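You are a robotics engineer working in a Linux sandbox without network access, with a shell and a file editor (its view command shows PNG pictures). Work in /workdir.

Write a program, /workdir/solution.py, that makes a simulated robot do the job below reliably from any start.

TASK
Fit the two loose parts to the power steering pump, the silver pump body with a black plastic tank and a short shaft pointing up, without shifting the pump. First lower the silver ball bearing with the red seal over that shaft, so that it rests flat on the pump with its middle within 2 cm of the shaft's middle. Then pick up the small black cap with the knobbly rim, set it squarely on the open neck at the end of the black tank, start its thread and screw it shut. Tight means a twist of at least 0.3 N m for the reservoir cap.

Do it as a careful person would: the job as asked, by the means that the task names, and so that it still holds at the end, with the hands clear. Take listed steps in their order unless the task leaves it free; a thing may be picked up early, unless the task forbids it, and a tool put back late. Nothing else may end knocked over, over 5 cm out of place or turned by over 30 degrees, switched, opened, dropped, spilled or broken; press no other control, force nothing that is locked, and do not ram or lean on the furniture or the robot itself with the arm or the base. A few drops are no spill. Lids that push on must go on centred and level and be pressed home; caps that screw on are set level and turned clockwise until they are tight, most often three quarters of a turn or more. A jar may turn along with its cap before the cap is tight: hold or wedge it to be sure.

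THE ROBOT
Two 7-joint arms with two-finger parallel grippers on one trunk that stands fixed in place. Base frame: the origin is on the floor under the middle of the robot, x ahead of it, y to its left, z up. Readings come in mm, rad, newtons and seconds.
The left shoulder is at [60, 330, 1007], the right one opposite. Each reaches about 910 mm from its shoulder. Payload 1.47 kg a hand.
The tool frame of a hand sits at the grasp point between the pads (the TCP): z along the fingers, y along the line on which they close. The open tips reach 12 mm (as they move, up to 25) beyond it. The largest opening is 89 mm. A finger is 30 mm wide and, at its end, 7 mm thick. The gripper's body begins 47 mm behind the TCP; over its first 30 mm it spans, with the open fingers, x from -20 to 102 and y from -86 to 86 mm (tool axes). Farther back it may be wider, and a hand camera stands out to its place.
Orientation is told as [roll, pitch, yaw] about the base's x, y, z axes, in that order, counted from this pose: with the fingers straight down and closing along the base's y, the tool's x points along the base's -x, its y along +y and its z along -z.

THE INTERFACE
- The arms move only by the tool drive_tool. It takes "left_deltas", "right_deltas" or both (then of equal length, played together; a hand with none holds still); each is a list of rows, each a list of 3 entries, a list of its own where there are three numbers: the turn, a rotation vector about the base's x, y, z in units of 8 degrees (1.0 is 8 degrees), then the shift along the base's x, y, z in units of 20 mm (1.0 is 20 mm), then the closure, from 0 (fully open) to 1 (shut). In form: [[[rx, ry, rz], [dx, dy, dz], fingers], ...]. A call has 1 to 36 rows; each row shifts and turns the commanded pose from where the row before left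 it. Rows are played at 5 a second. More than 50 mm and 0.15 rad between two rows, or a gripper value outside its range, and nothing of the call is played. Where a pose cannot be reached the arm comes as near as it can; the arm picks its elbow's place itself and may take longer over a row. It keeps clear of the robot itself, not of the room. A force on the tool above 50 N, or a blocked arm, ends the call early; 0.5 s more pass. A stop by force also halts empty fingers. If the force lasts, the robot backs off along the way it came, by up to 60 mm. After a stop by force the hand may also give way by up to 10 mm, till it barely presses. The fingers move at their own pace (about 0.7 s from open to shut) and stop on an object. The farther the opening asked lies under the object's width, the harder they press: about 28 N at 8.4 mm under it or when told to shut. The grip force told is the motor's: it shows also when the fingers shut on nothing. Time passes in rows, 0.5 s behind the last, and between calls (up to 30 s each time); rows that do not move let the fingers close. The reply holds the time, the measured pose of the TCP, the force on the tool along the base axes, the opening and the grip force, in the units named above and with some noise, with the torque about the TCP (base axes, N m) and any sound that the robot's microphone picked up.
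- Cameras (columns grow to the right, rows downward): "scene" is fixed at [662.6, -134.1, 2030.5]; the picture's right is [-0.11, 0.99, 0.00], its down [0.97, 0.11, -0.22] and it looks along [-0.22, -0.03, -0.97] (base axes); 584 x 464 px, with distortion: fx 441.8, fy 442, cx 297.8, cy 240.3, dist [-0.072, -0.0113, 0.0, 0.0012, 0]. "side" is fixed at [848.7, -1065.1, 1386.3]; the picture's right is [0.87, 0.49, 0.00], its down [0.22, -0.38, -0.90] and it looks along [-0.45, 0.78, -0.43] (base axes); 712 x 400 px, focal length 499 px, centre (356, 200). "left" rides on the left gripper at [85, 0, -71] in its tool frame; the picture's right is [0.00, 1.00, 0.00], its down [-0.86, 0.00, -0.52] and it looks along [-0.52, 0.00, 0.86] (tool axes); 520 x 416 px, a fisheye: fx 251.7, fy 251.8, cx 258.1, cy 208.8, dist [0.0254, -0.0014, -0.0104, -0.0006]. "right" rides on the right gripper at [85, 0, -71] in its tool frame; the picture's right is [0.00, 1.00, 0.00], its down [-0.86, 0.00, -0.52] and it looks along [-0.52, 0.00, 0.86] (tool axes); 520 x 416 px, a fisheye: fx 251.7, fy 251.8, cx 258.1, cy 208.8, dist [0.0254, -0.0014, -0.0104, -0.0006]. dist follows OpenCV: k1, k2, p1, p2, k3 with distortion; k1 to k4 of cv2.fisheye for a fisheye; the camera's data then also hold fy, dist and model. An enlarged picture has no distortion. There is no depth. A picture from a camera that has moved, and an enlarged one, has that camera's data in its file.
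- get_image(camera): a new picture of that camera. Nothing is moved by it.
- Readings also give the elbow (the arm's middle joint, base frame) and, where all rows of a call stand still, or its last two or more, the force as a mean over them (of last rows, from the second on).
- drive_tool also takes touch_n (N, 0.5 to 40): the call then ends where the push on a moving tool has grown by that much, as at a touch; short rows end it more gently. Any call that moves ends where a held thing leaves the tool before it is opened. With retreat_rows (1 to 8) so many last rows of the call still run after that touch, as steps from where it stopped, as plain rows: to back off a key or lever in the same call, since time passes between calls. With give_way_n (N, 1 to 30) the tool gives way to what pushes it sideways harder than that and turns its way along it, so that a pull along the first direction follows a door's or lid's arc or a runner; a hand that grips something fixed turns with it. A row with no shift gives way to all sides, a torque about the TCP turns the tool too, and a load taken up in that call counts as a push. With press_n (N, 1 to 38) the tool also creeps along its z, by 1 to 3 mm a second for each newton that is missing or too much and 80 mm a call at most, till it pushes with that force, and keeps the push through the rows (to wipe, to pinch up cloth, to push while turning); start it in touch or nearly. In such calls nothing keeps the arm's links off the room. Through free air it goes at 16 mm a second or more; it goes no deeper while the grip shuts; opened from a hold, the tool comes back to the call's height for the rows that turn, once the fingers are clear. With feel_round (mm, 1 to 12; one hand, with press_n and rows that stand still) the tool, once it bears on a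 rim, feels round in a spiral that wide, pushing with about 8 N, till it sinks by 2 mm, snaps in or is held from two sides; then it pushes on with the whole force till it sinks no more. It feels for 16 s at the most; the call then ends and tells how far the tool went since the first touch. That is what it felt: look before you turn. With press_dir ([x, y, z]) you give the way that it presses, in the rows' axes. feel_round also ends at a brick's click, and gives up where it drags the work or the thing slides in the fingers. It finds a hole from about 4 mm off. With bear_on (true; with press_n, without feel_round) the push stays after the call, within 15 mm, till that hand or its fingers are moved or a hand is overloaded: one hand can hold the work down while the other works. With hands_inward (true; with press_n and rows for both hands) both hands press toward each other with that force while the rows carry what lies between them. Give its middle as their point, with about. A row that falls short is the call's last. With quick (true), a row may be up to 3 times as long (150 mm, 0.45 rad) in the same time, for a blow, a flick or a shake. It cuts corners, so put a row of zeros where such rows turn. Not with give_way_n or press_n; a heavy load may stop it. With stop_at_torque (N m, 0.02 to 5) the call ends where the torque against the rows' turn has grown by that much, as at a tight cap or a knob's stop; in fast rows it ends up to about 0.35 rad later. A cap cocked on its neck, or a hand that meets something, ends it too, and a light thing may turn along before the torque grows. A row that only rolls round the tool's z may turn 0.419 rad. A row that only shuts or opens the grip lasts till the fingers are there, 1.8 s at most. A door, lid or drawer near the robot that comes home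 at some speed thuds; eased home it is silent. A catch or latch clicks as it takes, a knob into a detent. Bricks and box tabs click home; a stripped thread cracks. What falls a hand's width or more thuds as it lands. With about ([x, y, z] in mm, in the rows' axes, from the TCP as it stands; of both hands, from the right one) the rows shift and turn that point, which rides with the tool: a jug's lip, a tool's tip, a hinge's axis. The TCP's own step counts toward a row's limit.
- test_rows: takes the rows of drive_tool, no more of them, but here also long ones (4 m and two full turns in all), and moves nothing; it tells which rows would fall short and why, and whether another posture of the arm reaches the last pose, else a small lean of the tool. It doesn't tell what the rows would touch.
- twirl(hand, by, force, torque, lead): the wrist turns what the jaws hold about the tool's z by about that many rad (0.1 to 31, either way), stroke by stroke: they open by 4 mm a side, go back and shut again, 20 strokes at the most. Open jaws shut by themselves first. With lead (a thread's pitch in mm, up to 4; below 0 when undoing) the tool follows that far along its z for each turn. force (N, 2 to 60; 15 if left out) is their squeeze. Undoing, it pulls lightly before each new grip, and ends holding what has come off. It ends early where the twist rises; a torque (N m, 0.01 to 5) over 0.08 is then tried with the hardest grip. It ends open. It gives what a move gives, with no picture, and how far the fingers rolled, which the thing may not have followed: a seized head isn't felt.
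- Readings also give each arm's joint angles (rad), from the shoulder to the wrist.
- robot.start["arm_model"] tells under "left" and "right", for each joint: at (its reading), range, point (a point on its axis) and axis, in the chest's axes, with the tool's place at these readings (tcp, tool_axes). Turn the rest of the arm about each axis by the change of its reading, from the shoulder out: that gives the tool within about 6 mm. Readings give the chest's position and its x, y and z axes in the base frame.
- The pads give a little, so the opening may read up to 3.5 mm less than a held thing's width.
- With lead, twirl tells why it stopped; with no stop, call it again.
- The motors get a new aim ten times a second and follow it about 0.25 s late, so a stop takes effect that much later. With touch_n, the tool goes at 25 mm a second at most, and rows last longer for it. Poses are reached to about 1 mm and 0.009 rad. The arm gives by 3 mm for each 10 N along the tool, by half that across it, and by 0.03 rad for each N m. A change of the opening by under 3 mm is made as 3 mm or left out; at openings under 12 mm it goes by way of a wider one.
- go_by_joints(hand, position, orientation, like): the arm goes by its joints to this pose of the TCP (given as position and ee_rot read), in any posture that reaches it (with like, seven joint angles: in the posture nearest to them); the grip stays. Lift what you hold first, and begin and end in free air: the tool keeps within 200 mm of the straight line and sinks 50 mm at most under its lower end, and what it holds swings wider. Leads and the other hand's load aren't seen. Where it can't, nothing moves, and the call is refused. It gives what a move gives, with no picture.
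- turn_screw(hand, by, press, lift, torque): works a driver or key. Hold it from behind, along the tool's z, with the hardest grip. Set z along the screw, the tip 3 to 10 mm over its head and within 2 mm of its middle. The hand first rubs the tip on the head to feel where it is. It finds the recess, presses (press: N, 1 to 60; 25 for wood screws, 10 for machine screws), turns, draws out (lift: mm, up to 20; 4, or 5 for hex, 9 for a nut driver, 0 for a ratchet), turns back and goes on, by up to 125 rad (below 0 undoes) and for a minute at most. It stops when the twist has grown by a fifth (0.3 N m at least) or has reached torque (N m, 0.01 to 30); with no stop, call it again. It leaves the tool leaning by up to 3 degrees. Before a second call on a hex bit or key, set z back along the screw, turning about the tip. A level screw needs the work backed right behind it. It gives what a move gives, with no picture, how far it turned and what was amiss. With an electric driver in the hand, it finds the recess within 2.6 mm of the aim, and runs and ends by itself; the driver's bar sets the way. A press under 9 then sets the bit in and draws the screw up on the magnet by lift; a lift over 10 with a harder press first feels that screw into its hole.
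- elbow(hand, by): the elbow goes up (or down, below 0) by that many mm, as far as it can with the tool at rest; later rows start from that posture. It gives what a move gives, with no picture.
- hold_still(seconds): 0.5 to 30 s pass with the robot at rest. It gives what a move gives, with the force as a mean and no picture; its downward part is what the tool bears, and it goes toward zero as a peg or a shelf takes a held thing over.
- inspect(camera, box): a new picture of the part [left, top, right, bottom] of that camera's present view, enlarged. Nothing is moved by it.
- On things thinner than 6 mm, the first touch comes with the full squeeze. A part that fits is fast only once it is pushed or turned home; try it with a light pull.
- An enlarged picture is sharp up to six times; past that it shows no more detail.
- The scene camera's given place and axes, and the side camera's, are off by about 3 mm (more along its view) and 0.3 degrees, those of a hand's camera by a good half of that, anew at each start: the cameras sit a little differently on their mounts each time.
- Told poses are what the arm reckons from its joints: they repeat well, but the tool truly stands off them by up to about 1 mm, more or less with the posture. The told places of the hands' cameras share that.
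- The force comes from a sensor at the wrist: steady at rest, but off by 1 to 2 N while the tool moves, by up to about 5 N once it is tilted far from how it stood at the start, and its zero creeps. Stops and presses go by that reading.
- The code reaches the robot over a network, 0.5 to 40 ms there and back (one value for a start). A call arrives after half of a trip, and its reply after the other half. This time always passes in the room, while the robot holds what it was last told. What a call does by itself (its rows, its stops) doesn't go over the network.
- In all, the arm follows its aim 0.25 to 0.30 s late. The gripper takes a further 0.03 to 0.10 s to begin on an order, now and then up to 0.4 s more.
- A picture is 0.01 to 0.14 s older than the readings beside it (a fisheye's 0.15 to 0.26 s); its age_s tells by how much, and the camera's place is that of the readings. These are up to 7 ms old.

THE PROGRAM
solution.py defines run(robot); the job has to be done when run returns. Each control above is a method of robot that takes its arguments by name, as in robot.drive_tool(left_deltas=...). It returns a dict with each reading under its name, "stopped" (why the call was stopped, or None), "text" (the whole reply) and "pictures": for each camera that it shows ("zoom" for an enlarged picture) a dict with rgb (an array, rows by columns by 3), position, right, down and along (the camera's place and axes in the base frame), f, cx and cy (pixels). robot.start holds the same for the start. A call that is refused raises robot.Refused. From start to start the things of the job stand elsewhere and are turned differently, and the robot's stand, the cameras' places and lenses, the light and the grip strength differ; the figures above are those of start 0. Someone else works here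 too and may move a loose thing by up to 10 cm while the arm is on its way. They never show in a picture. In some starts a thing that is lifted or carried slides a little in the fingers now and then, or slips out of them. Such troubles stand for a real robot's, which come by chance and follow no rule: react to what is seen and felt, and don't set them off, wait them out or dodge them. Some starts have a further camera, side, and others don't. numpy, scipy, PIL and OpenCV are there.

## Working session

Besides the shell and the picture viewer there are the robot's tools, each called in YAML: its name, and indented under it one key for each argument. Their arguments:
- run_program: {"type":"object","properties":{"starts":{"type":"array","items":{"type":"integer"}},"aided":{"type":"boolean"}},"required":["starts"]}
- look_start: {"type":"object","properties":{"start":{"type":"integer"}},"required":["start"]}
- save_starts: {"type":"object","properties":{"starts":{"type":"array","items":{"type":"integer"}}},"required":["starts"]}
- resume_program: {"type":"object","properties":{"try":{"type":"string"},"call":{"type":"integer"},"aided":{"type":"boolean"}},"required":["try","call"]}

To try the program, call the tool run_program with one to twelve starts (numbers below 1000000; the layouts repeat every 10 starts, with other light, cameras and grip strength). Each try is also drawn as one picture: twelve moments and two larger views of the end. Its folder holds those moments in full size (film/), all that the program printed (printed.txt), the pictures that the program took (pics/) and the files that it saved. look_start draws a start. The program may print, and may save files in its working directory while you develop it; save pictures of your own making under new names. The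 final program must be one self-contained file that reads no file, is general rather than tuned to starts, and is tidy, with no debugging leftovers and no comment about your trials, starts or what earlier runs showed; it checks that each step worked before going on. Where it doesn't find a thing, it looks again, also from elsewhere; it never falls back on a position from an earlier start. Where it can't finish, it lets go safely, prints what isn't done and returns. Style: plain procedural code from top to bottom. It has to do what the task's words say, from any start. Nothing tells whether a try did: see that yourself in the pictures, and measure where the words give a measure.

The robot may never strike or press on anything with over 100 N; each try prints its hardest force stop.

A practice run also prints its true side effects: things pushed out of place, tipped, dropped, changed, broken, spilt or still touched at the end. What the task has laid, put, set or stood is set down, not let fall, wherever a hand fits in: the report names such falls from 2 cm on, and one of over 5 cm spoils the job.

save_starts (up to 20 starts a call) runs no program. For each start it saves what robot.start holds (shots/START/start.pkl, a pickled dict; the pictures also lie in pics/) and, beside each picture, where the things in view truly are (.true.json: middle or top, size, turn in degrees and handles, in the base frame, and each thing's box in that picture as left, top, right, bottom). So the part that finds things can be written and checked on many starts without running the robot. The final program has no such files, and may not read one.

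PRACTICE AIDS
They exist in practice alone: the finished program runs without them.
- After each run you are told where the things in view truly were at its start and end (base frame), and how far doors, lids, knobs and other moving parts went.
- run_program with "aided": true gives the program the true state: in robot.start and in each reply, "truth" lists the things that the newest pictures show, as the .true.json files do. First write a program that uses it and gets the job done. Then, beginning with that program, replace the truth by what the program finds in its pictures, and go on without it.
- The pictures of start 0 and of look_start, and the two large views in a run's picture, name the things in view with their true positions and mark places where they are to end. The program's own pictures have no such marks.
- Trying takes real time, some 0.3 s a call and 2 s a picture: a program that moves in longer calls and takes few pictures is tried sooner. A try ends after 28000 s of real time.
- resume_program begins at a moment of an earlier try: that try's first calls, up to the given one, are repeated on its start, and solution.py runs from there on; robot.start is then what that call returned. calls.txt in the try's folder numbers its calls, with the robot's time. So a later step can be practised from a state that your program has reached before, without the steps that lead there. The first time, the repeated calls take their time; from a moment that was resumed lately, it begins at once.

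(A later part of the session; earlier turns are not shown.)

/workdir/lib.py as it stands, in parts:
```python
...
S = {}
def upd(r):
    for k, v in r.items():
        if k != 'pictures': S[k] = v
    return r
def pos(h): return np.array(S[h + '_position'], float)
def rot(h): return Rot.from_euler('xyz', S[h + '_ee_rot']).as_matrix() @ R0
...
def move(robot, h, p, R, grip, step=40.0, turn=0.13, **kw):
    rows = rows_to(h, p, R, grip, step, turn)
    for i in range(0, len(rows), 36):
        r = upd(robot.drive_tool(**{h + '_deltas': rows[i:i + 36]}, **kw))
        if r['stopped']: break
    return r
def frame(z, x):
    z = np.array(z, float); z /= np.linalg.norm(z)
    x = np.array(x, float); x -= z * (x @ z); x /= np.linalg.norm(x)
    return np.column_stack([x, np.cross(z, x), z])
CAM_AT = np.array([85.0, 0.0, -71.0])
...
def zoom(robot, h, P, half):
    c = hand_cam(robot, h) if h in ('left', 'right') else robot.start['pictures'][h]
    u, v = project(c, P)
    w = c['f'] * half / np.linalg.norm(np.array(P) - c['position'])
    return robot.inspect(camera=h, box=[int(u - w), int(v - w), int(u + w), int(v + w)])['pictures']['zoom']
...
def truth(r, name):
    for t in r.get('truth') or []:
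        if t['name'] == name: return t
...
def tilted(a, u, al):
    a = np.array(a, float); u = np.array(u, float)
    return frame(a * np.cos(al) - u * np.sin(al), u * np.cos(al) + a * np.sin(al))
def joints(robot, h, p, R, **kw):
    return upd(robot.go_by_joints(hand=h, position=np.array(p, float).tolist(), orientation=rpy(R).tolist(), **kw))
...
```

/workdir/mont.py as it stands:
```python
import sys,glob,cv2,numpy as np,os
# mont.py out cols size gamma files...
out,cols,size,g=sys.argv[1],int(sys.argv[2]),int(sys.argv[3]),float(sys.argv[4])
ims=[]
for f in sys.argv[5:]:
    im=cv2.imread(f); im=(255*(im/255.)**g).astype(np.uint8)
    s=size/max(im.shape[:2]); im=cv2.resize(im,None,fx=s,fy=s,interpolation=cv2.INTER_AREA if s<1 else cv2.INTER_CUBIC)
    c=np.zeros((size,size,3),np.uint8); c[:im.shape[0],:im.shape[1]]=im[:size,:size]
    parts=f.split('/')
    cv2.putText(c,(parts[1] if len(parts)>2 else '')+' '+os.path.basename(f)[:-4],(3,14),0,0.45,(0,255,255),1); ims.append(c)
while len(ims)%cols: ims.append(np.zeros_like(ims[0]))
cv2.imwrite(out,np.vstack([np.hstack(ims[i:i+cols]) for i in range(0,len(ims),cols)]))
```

View /workdir/v/a.png

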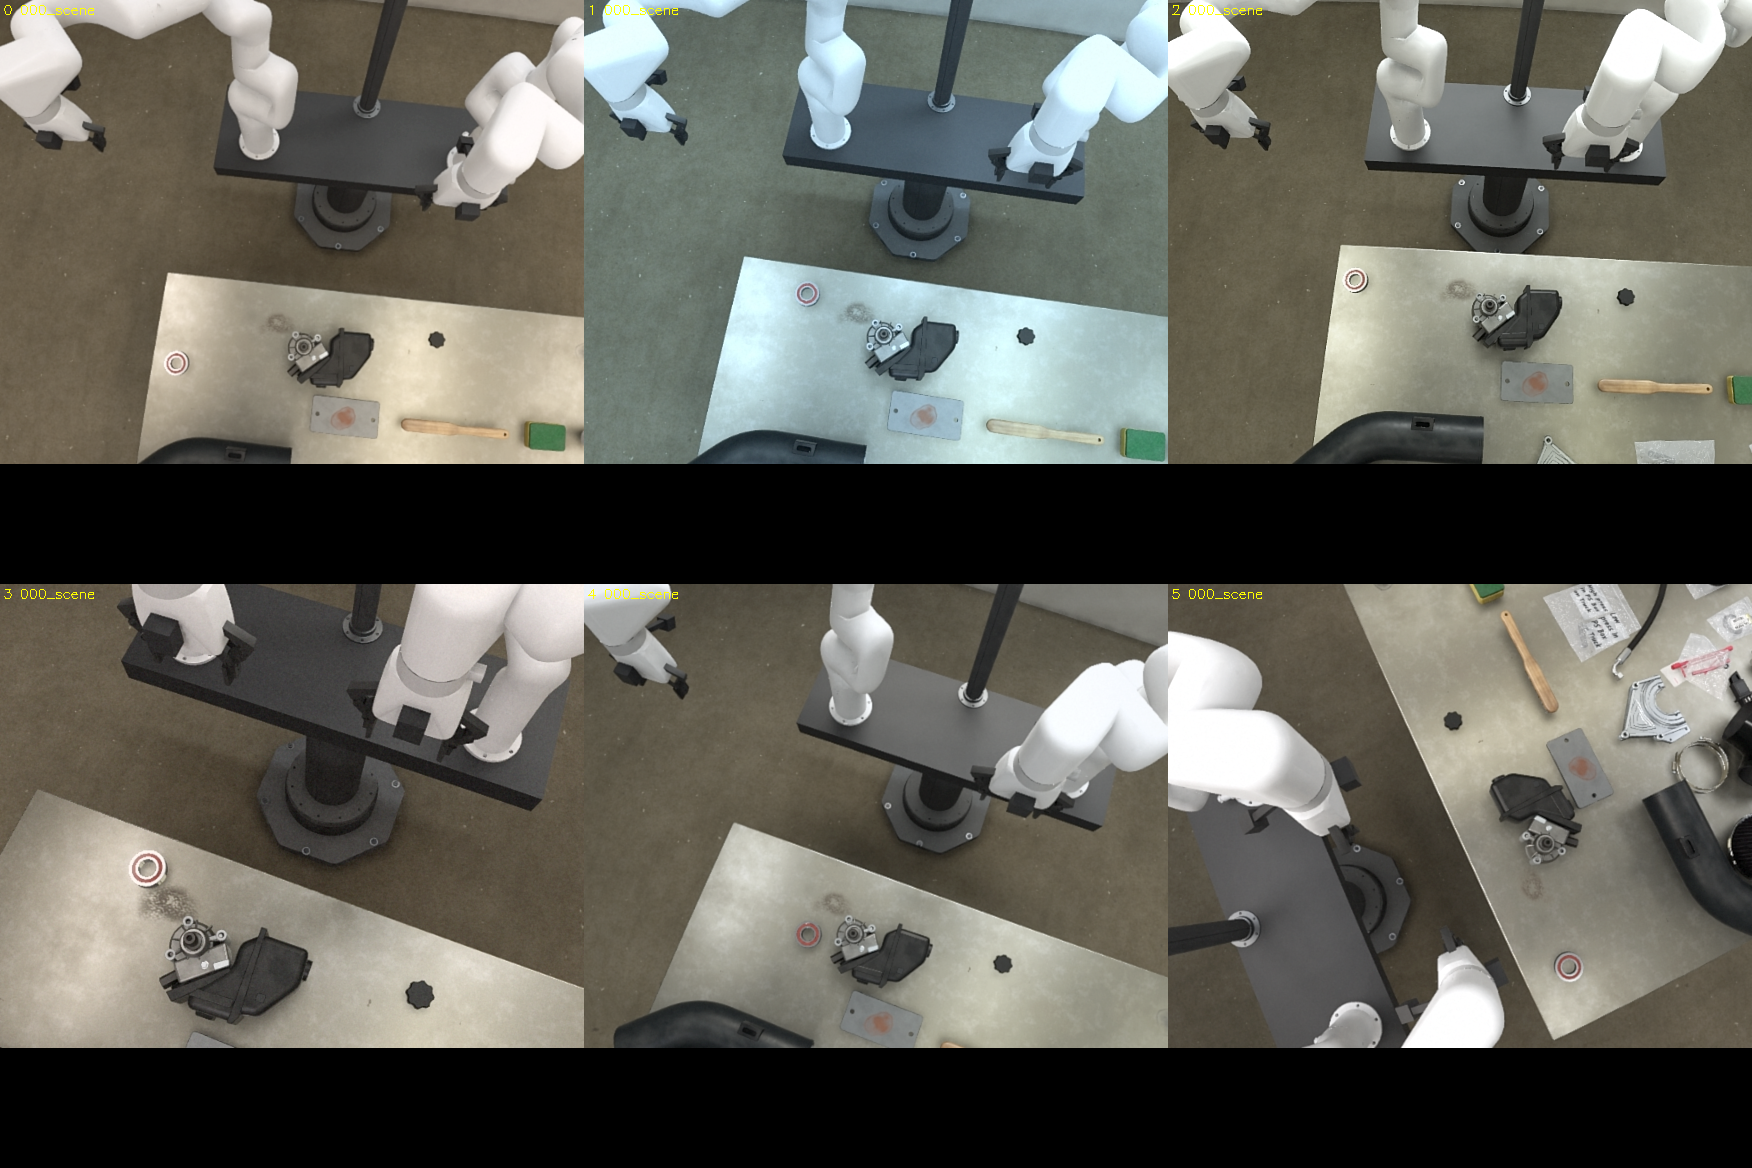

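```bash
cd /workdir; python3 mont.py v/a.png 4 450 0.6 runs/003_start0/pics/{003,014,017,007,011,021,024,028,035,038,042}_zoom.png runs/002_start0/pics/001_zoom.png
```

```text
(no output)
```

View /workdir/v/a.png

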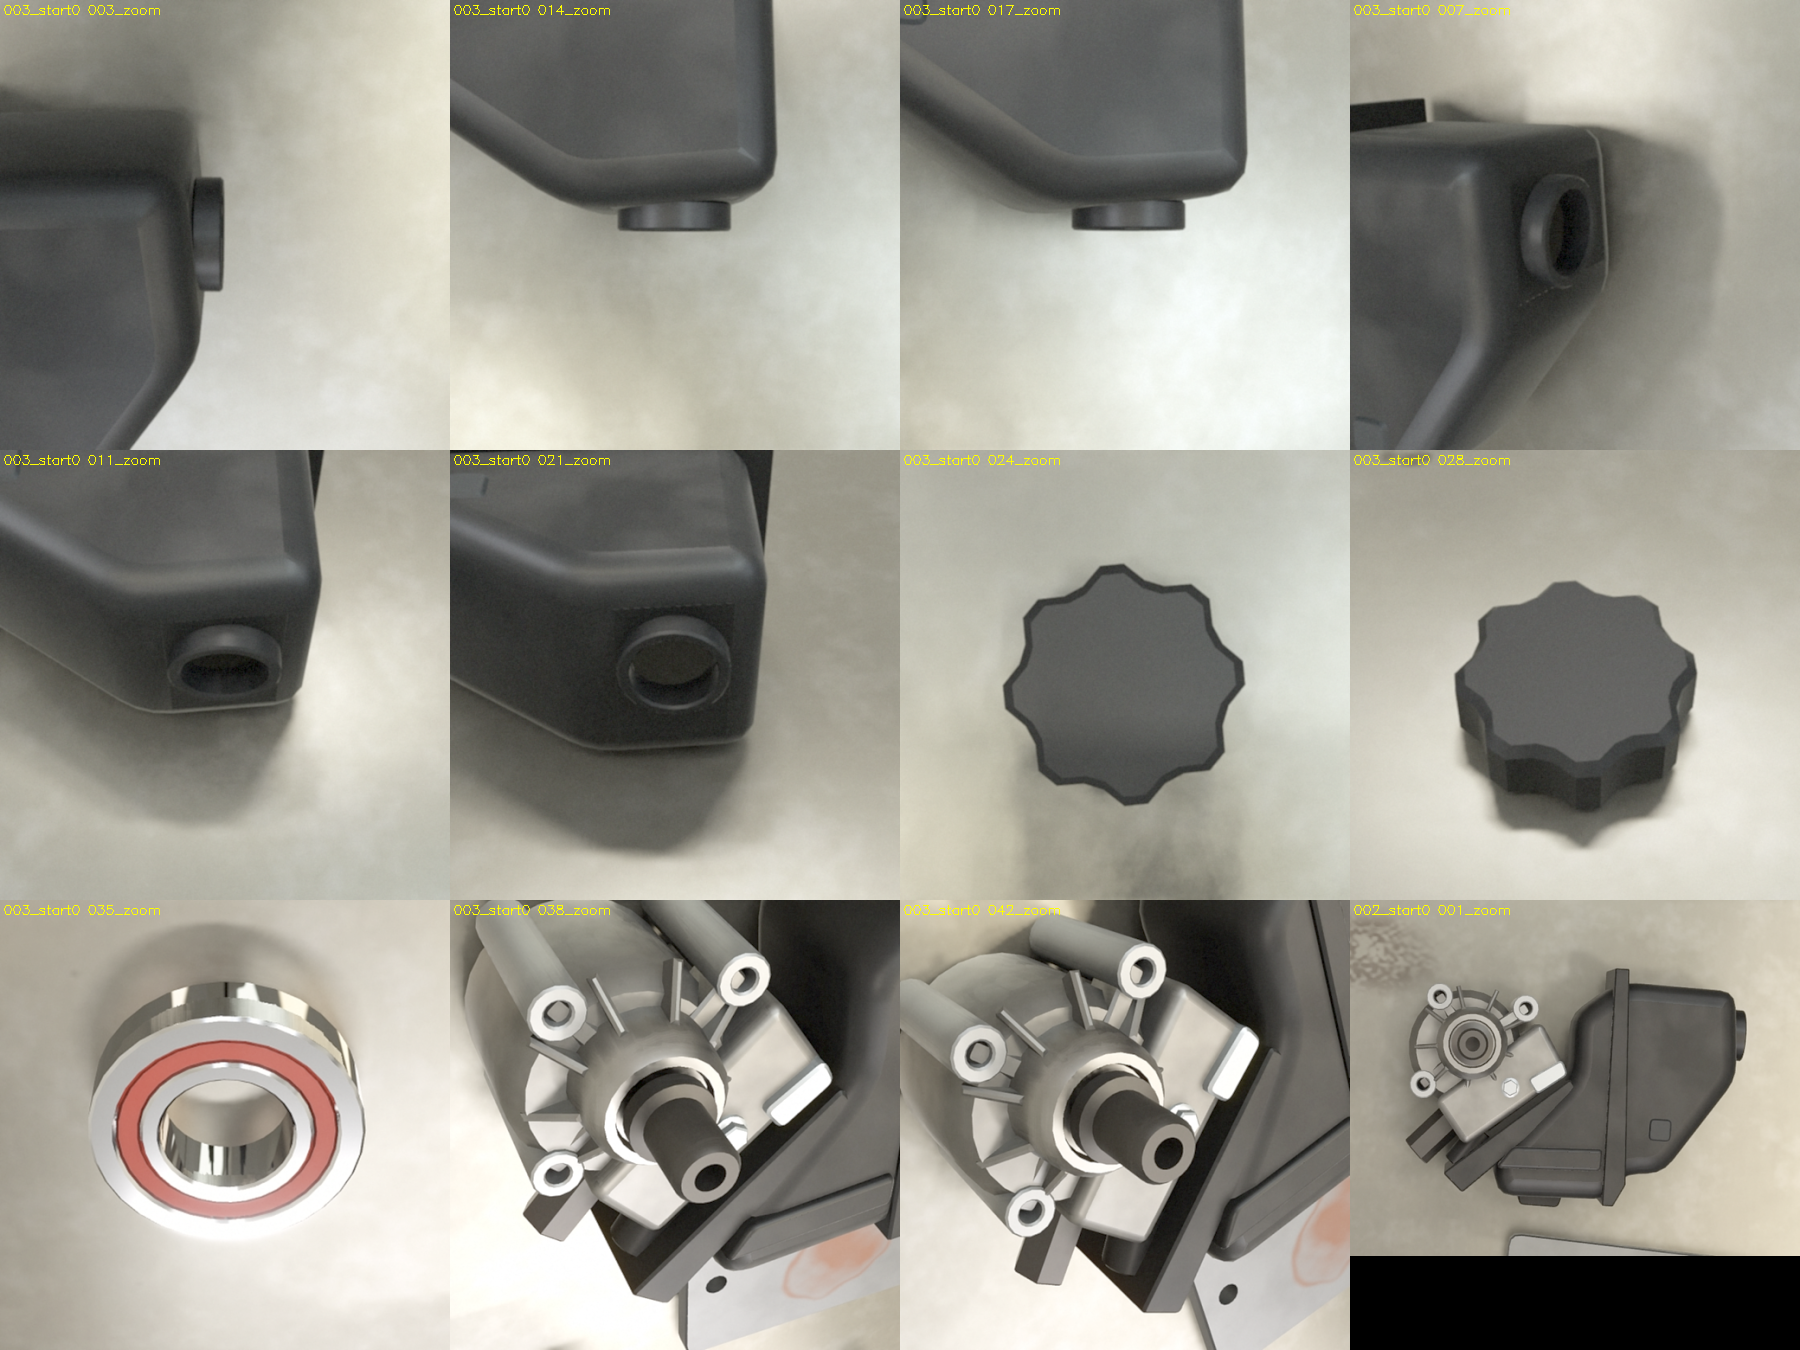

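```bash
cd /workdir; ls runs/016_start1/pics | grep png | tr '\n' ' '; python3 mont.py v/a.png 4 450 0.6 $(ls runs/016_start1/pics/*zoom.png) $(ls runs/016_start2/pics/*zoom.png | tail -4) shots/0/pics/000_left.png runs/016_start1/pics/$(ls runs/016_start1/pics | grep left.png | tail -1)
```

```text
000_left.png 000_right.png 000_scene.png 000_side.png 001_scene.png 005_right.png 009_zoom.png 015_zoom.png 020_zoom.png 024_left.png 026_left.png 031_zoom.png 033_zoom.png 036_zoom.png 
```

View /workdir/v/a.png

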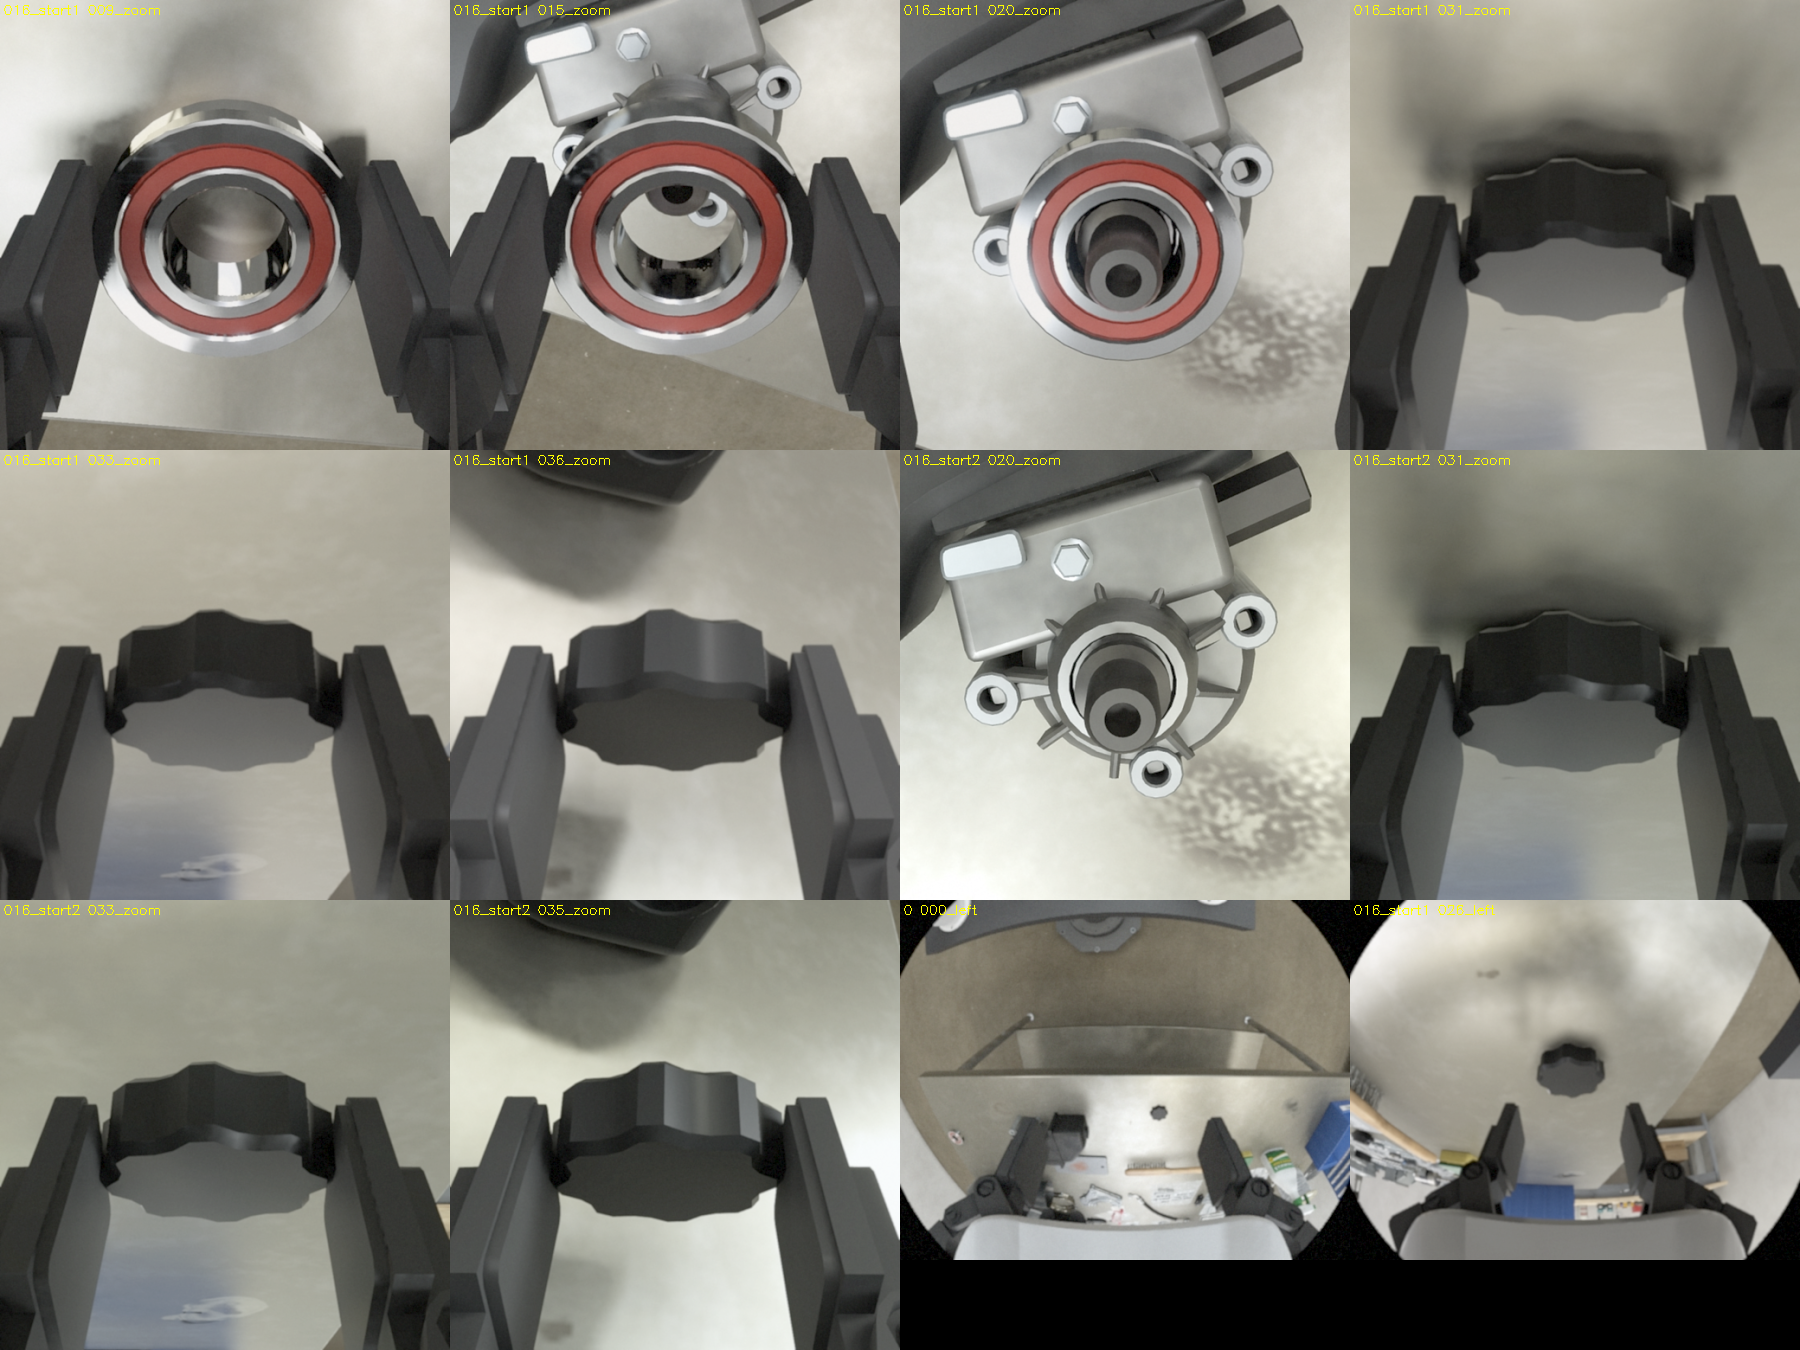

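```bash
cd /workdir; cat mk.sh; cat > survey.py <<'EOF'
SH = {'left': np.array([60., 330, 1007]), 'right': np.array([60., -330, 1007])}
DOWN = np.array([0, 0, -1.]); UP = -DOWN
def radial(h, p):
    d = (np.array(p) - SH[h]) * [1, 1, 0]; return d / np.linalg.norm(d)
def like(h, p, R):
    d = radial(h, p); az = np.arctan2(d[1], d[0]); s = 1 if h == 'right' else -1
    x = np.cross(R[:, 1], DOWN); roll = -np.arctan2(np.cross(d, x)[2], d @ x)
    return [s * az, 0.4, 0, 1.5, 0, 1.1, float(np.clip(s * roll, -2.9, 2.9))]
def eye_pose(target, sight, dist, side, ang):
    # line of sight `sight` lies `ang` from the tool's z; camera on `side`
    R = tilted(sight, frame(sight, side)[:, 0], -ang)
    return np.array(target) - np.array(sight) * dist - R @ CAM_AT, R
def run(robot):
    upd(robot.start); r = robot.get_image(camera='scene')
    B = 'sealed ball bearing'; C = 'reservoir cap'
    b = np.array(truth(r, B)['centre']); c = np.array(truth(r, C)['centre'])
    pump = np.array(truth(r, 'power steering pump')['centre'])
    seat = pump + [-21.8, -66.5, 40]; neck = pump + [-46, 106.5, 4.3]
    out = dict(pump=pump, b=b, c=c, pics={})
    def shot(tag, h, P, half):
        upd(robot.hold_still(seconds=0.5))
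        z = zoom(robot, h, P, half); z['R'] = rot(h); z['p'] = pos(h); z['op'] = S[h + '_opening']; z['h'] = h; out['pics'][tag] = z
    def view(tag, h, P, sight, dist, side, ang, half, j=False):
        sight = np.array(sight, float); sight /= np.linalg.norm(sight)
        p, R = eye_pose(P, sight, dist, side, np.radians(ang))
        r = joints(robot, h, p, R, like=like(h, p, R)) if j else move(robot, h, p, R, 0)
        if np.linalg.norm(pos(h) - p) > 2: print(tag, 'short', (pos(h) - p).round())
        shot(tag, h, P, half)
    h = 'right'; u = radial(h, seat); v = np.cross(UP, u)
    view('pumpR', h, pump, DOWN, 330, u, 25, 135, True)
    view('shaft0', h, seat, DOWN, 200, u, 25, 55)
    view('shaft1', h, seat, DOWN + 0.4 * u, 200, u, 20, 55)
    view('shaft2', h, seat, DOWN + 0.4 * v, 200, u, 25, 55)
    view('b_hi', h, b, DOWN, 300, radial(h, b), 25, 120)
    view('b0', h, b, DOWN, 200, radial(h, b), 25, 60)
    shot('fingR', h, pos(h), 70)
    move(robot, h, pos(h) + [0, 0, 120], rot(h), 0); move(robot, h, [400, -450, 1150], rot(h), 0)
    h = 'left'; a = np.array([0, -1., 0])
    view('pumpL', h, pump, DOWN + 0.3 * a, 330, a, 25, 135, True)
    view('neck0', h, neck, DOWN, 190, a, 25, 40)
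    view('neck1', h, neck, DOWN + [0.55, 0, 0], 190, a, 25, 40)
    view('neck2', h, neck, DOWN + [-0.45, 0, 0], 190, a, 25, 40)
    view('c0', h, c, DOWN, 200, a, 25, 60)
    shot('fingL', h, pos(h), 70)
    view('c1', h, c, DOWN + [0, 0.6, 0], 190, a, 31, 50)
    pickle.dump(out, open('survey.pkl', 'wb'))
EOF
cat lib.py survey.py > solution.py
```

```text
mk () 
{ 
    cat lib.py > solution.py;
    echo "CASES=$1" >> solution.py;
    cat exp.py >> solution.py
}
```

run_program:
  starts: [0,1,2,3,4,5,6,7]
  aided: true

```text
start 0: the program crashed; ended at 18 s after 21 calls; force stops 0; side effects: none; picture: runs/024_start0/film.png
truly, at the start (base frame, mm): sealed ball bearing middle [754.0, -443.0, 868.0], turned -167.0 degrees; power steering pump middle [696.0, -56.0, 900.0], turned 0.0 degrees; reservoir cap middle [620.0, 220.0, 867.0], turned -90.0 degrees
truly, at the end (base frame, mm): sealed ball bearing middle [754.0, -443.0, 868.0], turned -167.0 degrees; power steering pump middle [696.0, -56.0, 900.0], turned 0.0 degrees; intake tube middle [1016.0, -331.0, 911.0], turned -90.0 degrees; pump shaft middle [674.0, -122.0, 953.0], turned to 0.0 degrees (shut 0.0, open 360.0); reservoir cap middle [620.0, 220.0, 867.0], turned -90.0 degrees; cone air filter middle [1129.0, -336.0, 931.0], turned -90.0 degrees
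truly, parts that move: pump shaft turns from 0 (shut) to 360 (open) degrees: 0 at the start, 0 to 0 on the way, 0 at the end
Traceback (most recent call last):
  File "solution.py", line 118, in run
    shot('fingR', h, pos(h), 70)
    ~~~~^^^^^^^^^^^^^^^^^^^^^^^^
  File "solution.py", line 104, in shot
    z = zoom(robot, h, P, half); z['R'] = rot(h); z['p'] = pos(h); z['op'] = S[h + '_opening']; z['h'] = h; out['pics'][tag] = z
  File "solution.py", line 59, in zoom
    return robot.inspect(camera=h, box=[int(u - w), int(v - w), int(u + w), int(v + w)])['pictures']['zoom']
           ~~~~~~~~~~~~~^^^^^^^^^^^^^^^^^^^^^^^^^^^^^^^^^^^^^^^^^^^^^^^^^^^^^^^^^^^^^^^^
Refused: 451 is not a number from 0 to 416

start 1: the program crashed; ended at 18 s after 21 calls; force stops 0; side effects: none; picture: runs/024_start1/film.png
truly, at the start (base frame, mm): sealed ball bearing middle [595.0, -276.0, 868.0], turned -139.0 degrees; power steering pump middle [696.0, -6.0, 900.0], turned 0.0 degrees; reservoir cap middle [620.0, 270.0, 867.0], turned -90.0 degrees
truly, at the end (base frame, mm): sealed ball bearing middle [595.0, -276.0, 868.0], turned -139.0 degrees; power steering pump middle [696.0, -6.0, 900.0], turned 0.0 degrees; pump shaft middle [674.0, -73.0, 953.0], turned to 0.0 degrees (shut 0.0, open 360.0); reservoir cap middle [620.0, 270.0, 867.0], turned -90.0 degrees; intake tube middle [1016.0, -282.0, 911.0], turned -90.0 degrees
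truly, parts that move: pump shaft turns from 0 (shut) to 360 (open) degrees: 0 at the start, 0 to 0 on the way, 0 at the end
Traceback (most recent call last):
  File "solution.py", line 118, in run
    shot('fingR', h, pos(h), 70)
    ~~~~^^^^^^^^^^^^^^^^^^^^^^^^
  File "solution.py", line 104, in shot
    z = zoom(robot, h, P, half); z['R'] = rot(h); z['p'] = pos(h); z['op'] = S[h + '_opening']; z['h'] = h; out['pics'][tag] = z
  File "solution.py", line 59, in zoom
    return robot.inspect(camera=h, box=[int(u - w), int(v - w), int(u + w), int(v + w)])['pictures']['zoom']
           ~~~~~~~~~~~~~^^^^^^^^^^^^^^^^^^^^^^^^^^^^^^^^^^^^^^^^^^^^^^^^^^^^^^^^^^^^^^^^
Refused: 451 is not a number from 0 to 416

start 2: the program crashed; ended at 18 s after 21 calls; force stops 0; side effects: none; picture: runs/024_start2/film.png
truly, at the start (base frame, mm): sealed ball bearing middle [565.0, -406.0, 868.0], turned -110.0 degrees; power steering pump middle [646.0, -6.0, 900.0], turned 0.0 degrees; pump shaft middle [624.0, -73.0, 953.0], turned to 0.0 degrees (shut 0.0, open 360.0); reservoir cap middle [570.0, 270.0, 867.0], turned -90.0 degrees
truly, at the end (base frame, mm): sealed ball bearing middle [565.0, -406.0, 868.0], turned -110.0 degrees; power steering pump middle [646.0, -6.0, 900.0], turned 0.0 degrees; pump shaft middle [624.0, -73.0, 953.0], turned to 0.0 degrees (shut 0.0, open 360.0); reservoir cap middle [570.0, 270.0, 867.0], turned -90.0 degrees; intake tube middle [966.0, -282.0, 911.0], turned -90.0 degrees
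truly, parts that move: pump shaft turns from 0 (shut) to 360 (open) degrees: 0 at the start, 0 to 0 on the way, 0 at the end
Traceback (most recent call last):
  File "solution.py", line 118, in run
    shot('fingR', h, pos(h), 70)
    ~~~~^^^^^^^^^^^^^^^^^^^^^^^^
  File "solution.py", line 104, in shot
    z = zoom(robot, h, P, half); z['R'] = rot(h); z['p'] = pos(h); z['op'] = S[h + '_opening']; z['h'] = h; out['pics'][tag] = z
  File "solution.py", line 59, in zoom
    return robot.inspect(camera=h, box=[int(u - w), int(v - w), int(u + w), int(v + w)])['pictures']['zoom']
           ~~~~~~~~~~~~~^^^^^^^^^^^^^^^^^^^^^^^^^^^^^^^^^^^^^^^^^^^^^^^^^^^^^^^^^^^^^^^^
Refused: 451 is not a number from 0 to 416

start 3: the program crashed; ended at 18 s after 21 calls; force stops 0; side effects: none; picture: runs/024_start3/film.png
truly, at the start (base frame, mm): sealed ball bearing middle [586.0, -156.0, 868.0], turned -81.0 degrees; power steering pump middle [696.0, 44.0, 900.0], turned 0.0 degrees; pump shaft middle [674.0, -23.0, 953.0], turned to 0.0 degrees (shut 0.0, open 360.0); reservoir cap middle [620.0, 320.0, 867.0], turned -90.0 degrees
truly, at the end (base frame, mm): sealed ball bearing middle [586.0, -156.0, 868.0], turned -81.0 degrees; power steering pump middle [696.0, 44.0, 900.0], turned 0.0 degrees; pump shaft middle [674.0, -23.0, 953.0], turned to 0.0 degrees (shut 0.0, open 360.0); reservoir cap middle [620.0, 320.0, 867.0], turned -90.0 degrees; bare steel backing plate middle [835.0, 100.0, 865.0], turned -90.0 degrees
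truly, parts that move: pump shaft turns from 0 (shut) to 360 (open) degrees: 0 at the start, 0 to 0 on the way, 0 at the end
Traceback (most recent call last):
  File "solution.py", line 118, in run
    shot('fingR', h, pos(h), 70)
    ~~~~^^^^^^^^^^^^^^^^^^^^^^^^
  File "solution.py", line 104, in shot
    z = zoom(robot, h, P, half); z['R'] = rot(h); z['p'] = pos(h); z['op'] = S[h + '_opening']; z['h'] = h; out['pics'][tag] = z
  File "solution.py", line 59, in zoom
    return robot.inspect(camera=h, box=[int(u - w), int(v - w), int(u + w), int(v + w)])['pictures']['zoom']
           ~~~~~~~~~~~~~^^^^^^^^^^^^^^^^^^^^^^^^^^^^^^^^^^^^^^^^^^^^^^^^^^^^^^^^^^^^^^^^
Refused: 451 is not a number from 0 to 416

start 4: the program crashed; ended at 19 s after 21 calls; force stops 0; side effects: none; picture: runs/024_start4/film.png
truly, at the start (base frame, mm): sealed ball bearing middle [711.0, -177.0, 868.0], turned 26.0 degrees; power steering pump middle [696.0, -6.0, 900.0], turned 0.0 degrees; pump shaft middle [674.0, -73.0, 953.0], turned to 0.0 degrees (shut 0.0, open 360.0); reservoir cap middle [620.0, 270.0, 867.0], turned -90.0 degrees
truly, at the end (base frame, mm): sealed ball bearing middle [711.0, -177.0, 868.0], turned 26.0 degrees; power steering pump middle [696.0, -6.0, 900.0], turned 0.0 degrees; pump shaft middle [674.0, -73.0, 953.0], turned to 0.0 degrees (shut 0.0, open 360.0); bare steel backing plate middle [835.0, 50.0, 865.0], turned -90.0 degrees; intake tube middle [1016.0, -282.0, 911.0], turned -90.0 degrees; hose clamp middle [1087.0, -67.0, 866.0], turned -90.0 degrees; reservoir cap middle [620.0, 270.0, 867.0], turned -90.0 degrees
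truly, parts that move: pump shaft turns from 0 (shut) to 360 (open) degrees: 0 at the start, 0 to 0 on the way, 0 at the end
Traceback (most recent call last):
  File "solution.py", line 118, in run
    shot('fingR', h, pos(h), 70)
    ~~~~^^^^^^^^^^^^^^^^^^^^^^^^
  File "solution.py", line 104, in shot
    z = zoom(robot, h, P, half); z['R'] = rot(h); z['p'] = pos(h); z['op'] = S[h + '_opening']; z['h'] = h; out['pics'][tag] = z
  File "solution.py", line 59, in zoom
    return robot.inspect(camera=h, box=[int(u - w), int(v - w), int(u + w), int(v + w)])['pictures']['zoom']
           ~~~~~~~~~~~~~^^^^^^^^^^^^^^^^^^^^^^^^^^^^^^^^^^^^^^^^^^^^^^^^^^^^^^^^^^^^^^^^
Refused: 451 is not a number from 0 to 416

start 5: the program crashed; ended at 0 s after 1 calls; force stops 0; side effects: none; picture: runs/024_start5/film.png
truly, at the start (base frame, mm): sealed ball bearing middle [568.0, -381.0, 868.0], turned 77.0 degrees; power steering pump middle [646.0, -56.0, 900.0], turned 0.0 degrees; pump shaft middle [624.0, -122.0, 953.0], turned to 0.0 degrees (shut 0.0, open 360.0)
truly, at the end (base frame, mm): sealed ball bearing middle [568.0, -381.0, 868.0], turned 77.0 degrees; power steering pump middle [646.0, -56.0, 900.0], turned 0.0 degrees; pump shaft middle [624.0, -122.0, 953.0], turned to 0.0 degrees (shut 0.0, open 360.0)
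truly, parts that move: pump shaft turns from 0 (shut) to 360 (open) degrees: 0 at the start, 0 to 0 on the way, 0 at the end
Traceback (most recent call last):
  File "solution.py", line 98, in run
    b = np.array(truth(r, B)['centre']); c = np.array(truth(r, C)['centre'])
                                                      ~~~~~~~~~~~^^^^^^^^^^
TypeError: 'NoneType' object is not subscriptable

start 6: the program crashed; ended at 17 s after 21 calls; force stops 0; side effects: none; picture: runs/024_start6/film.png
truly, at the start (base frame, mm): sealed ball bearing middle [578.0, -420.0, 868.0], turned 93.0 degrees; power steering pump middle [646.0, -6.0, 900.0], turned 0.0 degrees; reservoir cap middle [570.0, 270.0, 867.0], turned -90.0 degrees; pump shaft middle [624.0, -73.0, 953.0], turned to 0.0 degrees (shut 0.0, open 360.0)
truly, at the end (base frame, mm): sealed ball bearing middle [578.0, -420.0, 868.0], turned 93.0 degrees; power steering pump middle [646.0, -6.0, 900.0], turned 0.0 degrees; reservoir cap middle [570.0, 270.0, 867.0], turned -90.0 degrees; pump shaft middle [624.0, -73.0, 953.0], turned to 0.0 degrees (shut 0.0, open 360.0); intake tube middle [966.0, -282.0, 911.0], turned -90.0 degrees
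truly, parts that move: pump shaft turns from 0 (shut) to 360 (open) degrees: 0 at the start, 0 to 0 on the way, 0 at the end
Traceback (most recent call last):
  File "solution.py", line 118, in run
    shot('fingR', h, pos(h), 70)
    ~~~~^^^^^^^^^^^^^^^^^^^^^^^^
  File "solution.py", line 104, in shot
    z = zoom(robot, h, P, half); z['R'] = rot(h); z['p'] = pos(h); z['op'] = S[h + '_opening']; z['h'] = h; out['pics'][tag] = z
  File "solution.py", line 59, in zoom
    return robot.inspect(camera=h, box=[int(u - w), int(v - w), int(u + w), int(v + w)])['pictures']['zoom']
           ~~~~~~~~~~~~~^^^^^^^^^^^^^^^^^^^^^^^^^^^^^^^^^^^^^^^^^^^^^^^^^^^^^^^^^^^^^^^^
Refused: 451 is not a number from 0 to 416

start 7: the program crashed; ended at 18 s after 21 calls; force stops 0; side effects: none; picture: runs/024_start7/film.png
truly, at the start (base frame, mm): sealed ball bearing middle [676.0, -363.0, 868.0], turned 103.0 degrees; power steering pump middle [646.0, -56.0, 900.0], turned 0.0 degrees; reservoir cap middle [570.0, 220.0, 867.0], turned -90.0 degrees; pump shaft middle [624.0, -123.0, 953.0], turned to 0.0 degrees (shut 0.0, open 360.0)
truly, at the end (base frame, mm): sealed ball bearing middle [676.0, -363.0, 868.0], turned 103.0 degrees; power steering pump middle [646.0, -56.0, 900.0], turned 0.0 degrees; pump shaft middle [624.0, -123.0, 953.0], turned to 0.0 degrees (shut 0.0, open 360.0); intake tube middle [966.0, -332.0, 911.0], turned -90.0 degrees; reservoir cap middle [570.0, 220.0, 867.0], turned -90.0 degrees; bare steel backing plate middle [785.0, 0.0, 865.0], turned -90.0 degrees
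truly, parts that move: pump shaft turns from 0 (shut) to 360 (open) degrees: 0 at the start, 0 to 0 on the way, 0 at the end
Traceback (most recent call last):
  File "solution.py", line 118, in run
    shot('fingR', h, pos(h), 70)
    ~~~~^^^^^^^^^^^^^^^^^^^^^^^^
  File "solution.py", line 104, in shot
    z = zoom(robot, h, P, half); z['R'] = rot(h); z['p'] = pos(h); z['op'] = S[h + '_opening']; z['h'] = h; out['pics'][tag] = z
  File "solution.py", line 59, in zoom
    return robot.inspect(camera=h, box=[int(u - w), int(v - w), int(u + w), int(v + w)])['pictures']['zoom']
           ~~~~~~~~~~~~~^^^^^^^^^^^^^^^^^^^^^^^^^^^^^^^^^^^^^^^^^^^^^^^^^^^^^^^^^^^^^^^^
Refused: 451 is not a number from 0 to 416
```

```bash
cd /workdir; python3 - <<'EOF'
s=open('lib.py').read()
s=s.replace("""    return robot.inspect(camera=h, box=[int(u - w), int(v - w), int(u + w), int(v + w)])['pictures']['zoom']""",
"""    H, W = robot.start['pictures'][h]['rgb'].shape[:2] if 'pictures' in robot.start and h in robot.start['pictures'] else (416, 520)
    return robot.inspect(camera=h, box=np.clip([u - w, v - w, u + w, v + w], 0, [W, H, W, H]).astype(int).tolist())['pictures']['zoom']""")
open('lib.py','w').write(s)
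s=open('survey.py').read()
s=s.replace("; c = np.array(truth(r, C)['centre'])","").replace("    seat = pump","    c = pump + [-76, 276, -33]\n    seat = pump")
s=s.replace("shot('fingR', h, pos(h), 70)","shot('fingR', h, pos(h) + rot(h) @ [15, 0, 5], 62)").replace("shot('fingL', h, pos(h), 70)","shot('fingL', h, pos(h) + rot(h) @ [15, 0, 5], 62)")
s=s.replace("    pickle.dump","    r = robot.get_image(camera=h); out['truth'] = r['truth']\n    pickle.dump")
open('survey.py','w').write(s)
EOF
cat lib.py survey.py > solution.py
```

```text
(no output)
```

run_program:
  starts: [3]
  aided: true

```text
start 3: the program ran to its end; ended at 41 s after 44 calls; force stops 0; side effects: none; picture: runs/025_start3/film.png
truly, at the start (base frame, mm): sealed ball bearing middle [586.0, -156.0, 868.0], turned -81.0 degrees; power steering pump middle [696.0, 44.0, 900.0], turned 0.0 degrees; pump shaft middle [674.0, -23.0, 953.0], turned to 0.0 degrees (shut 0.0, open 360.0); reservoir cap middle [620.0, 320.0, 867.0], turned -90.0 degrees
truly, at the end (base frame, mm): sealed ball bearing middle [586.0, -156.0, 868.0], turned -81.0 degrees; power steering pump middle [696.0, 44.0, 900.0], turned 0.0 degrees; reservoir cap middle [620.0, 320.0, 867.0], turned -90.0 degrees; wire brush middle [835.0, 370.0, 880.0], turned -90.0 degrees; bare steel backing plate middle [835.0, 100.0, 865.0], turned -90.0 degrees; pump shaft middle [674.0, -23.0, 953.0], turned to 0.0 degrees (shut 0.0, open 360.0); sponge middle [835.0, 610.0, 876.0]; steering hose fitting middle [1041.0, 283.0, 870.0], turned -90.0 degrees; marked bag middle [1043.0, 424.0, 867.0], turned -90.0 degrees
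truly, parts that move: pump shaft turns from 0 (shut) to 360 (open) degrees: 0 at the start, 0 to 0 on the way, 0 at the end
neck2 short [-9. -0. -0.]
```

```bash
cd /workdir; python3 mont.py v/a.png 5 360 0.7 $(ls runs/025_start3/pics/*zoom.png)
```

```text
(no output)
```

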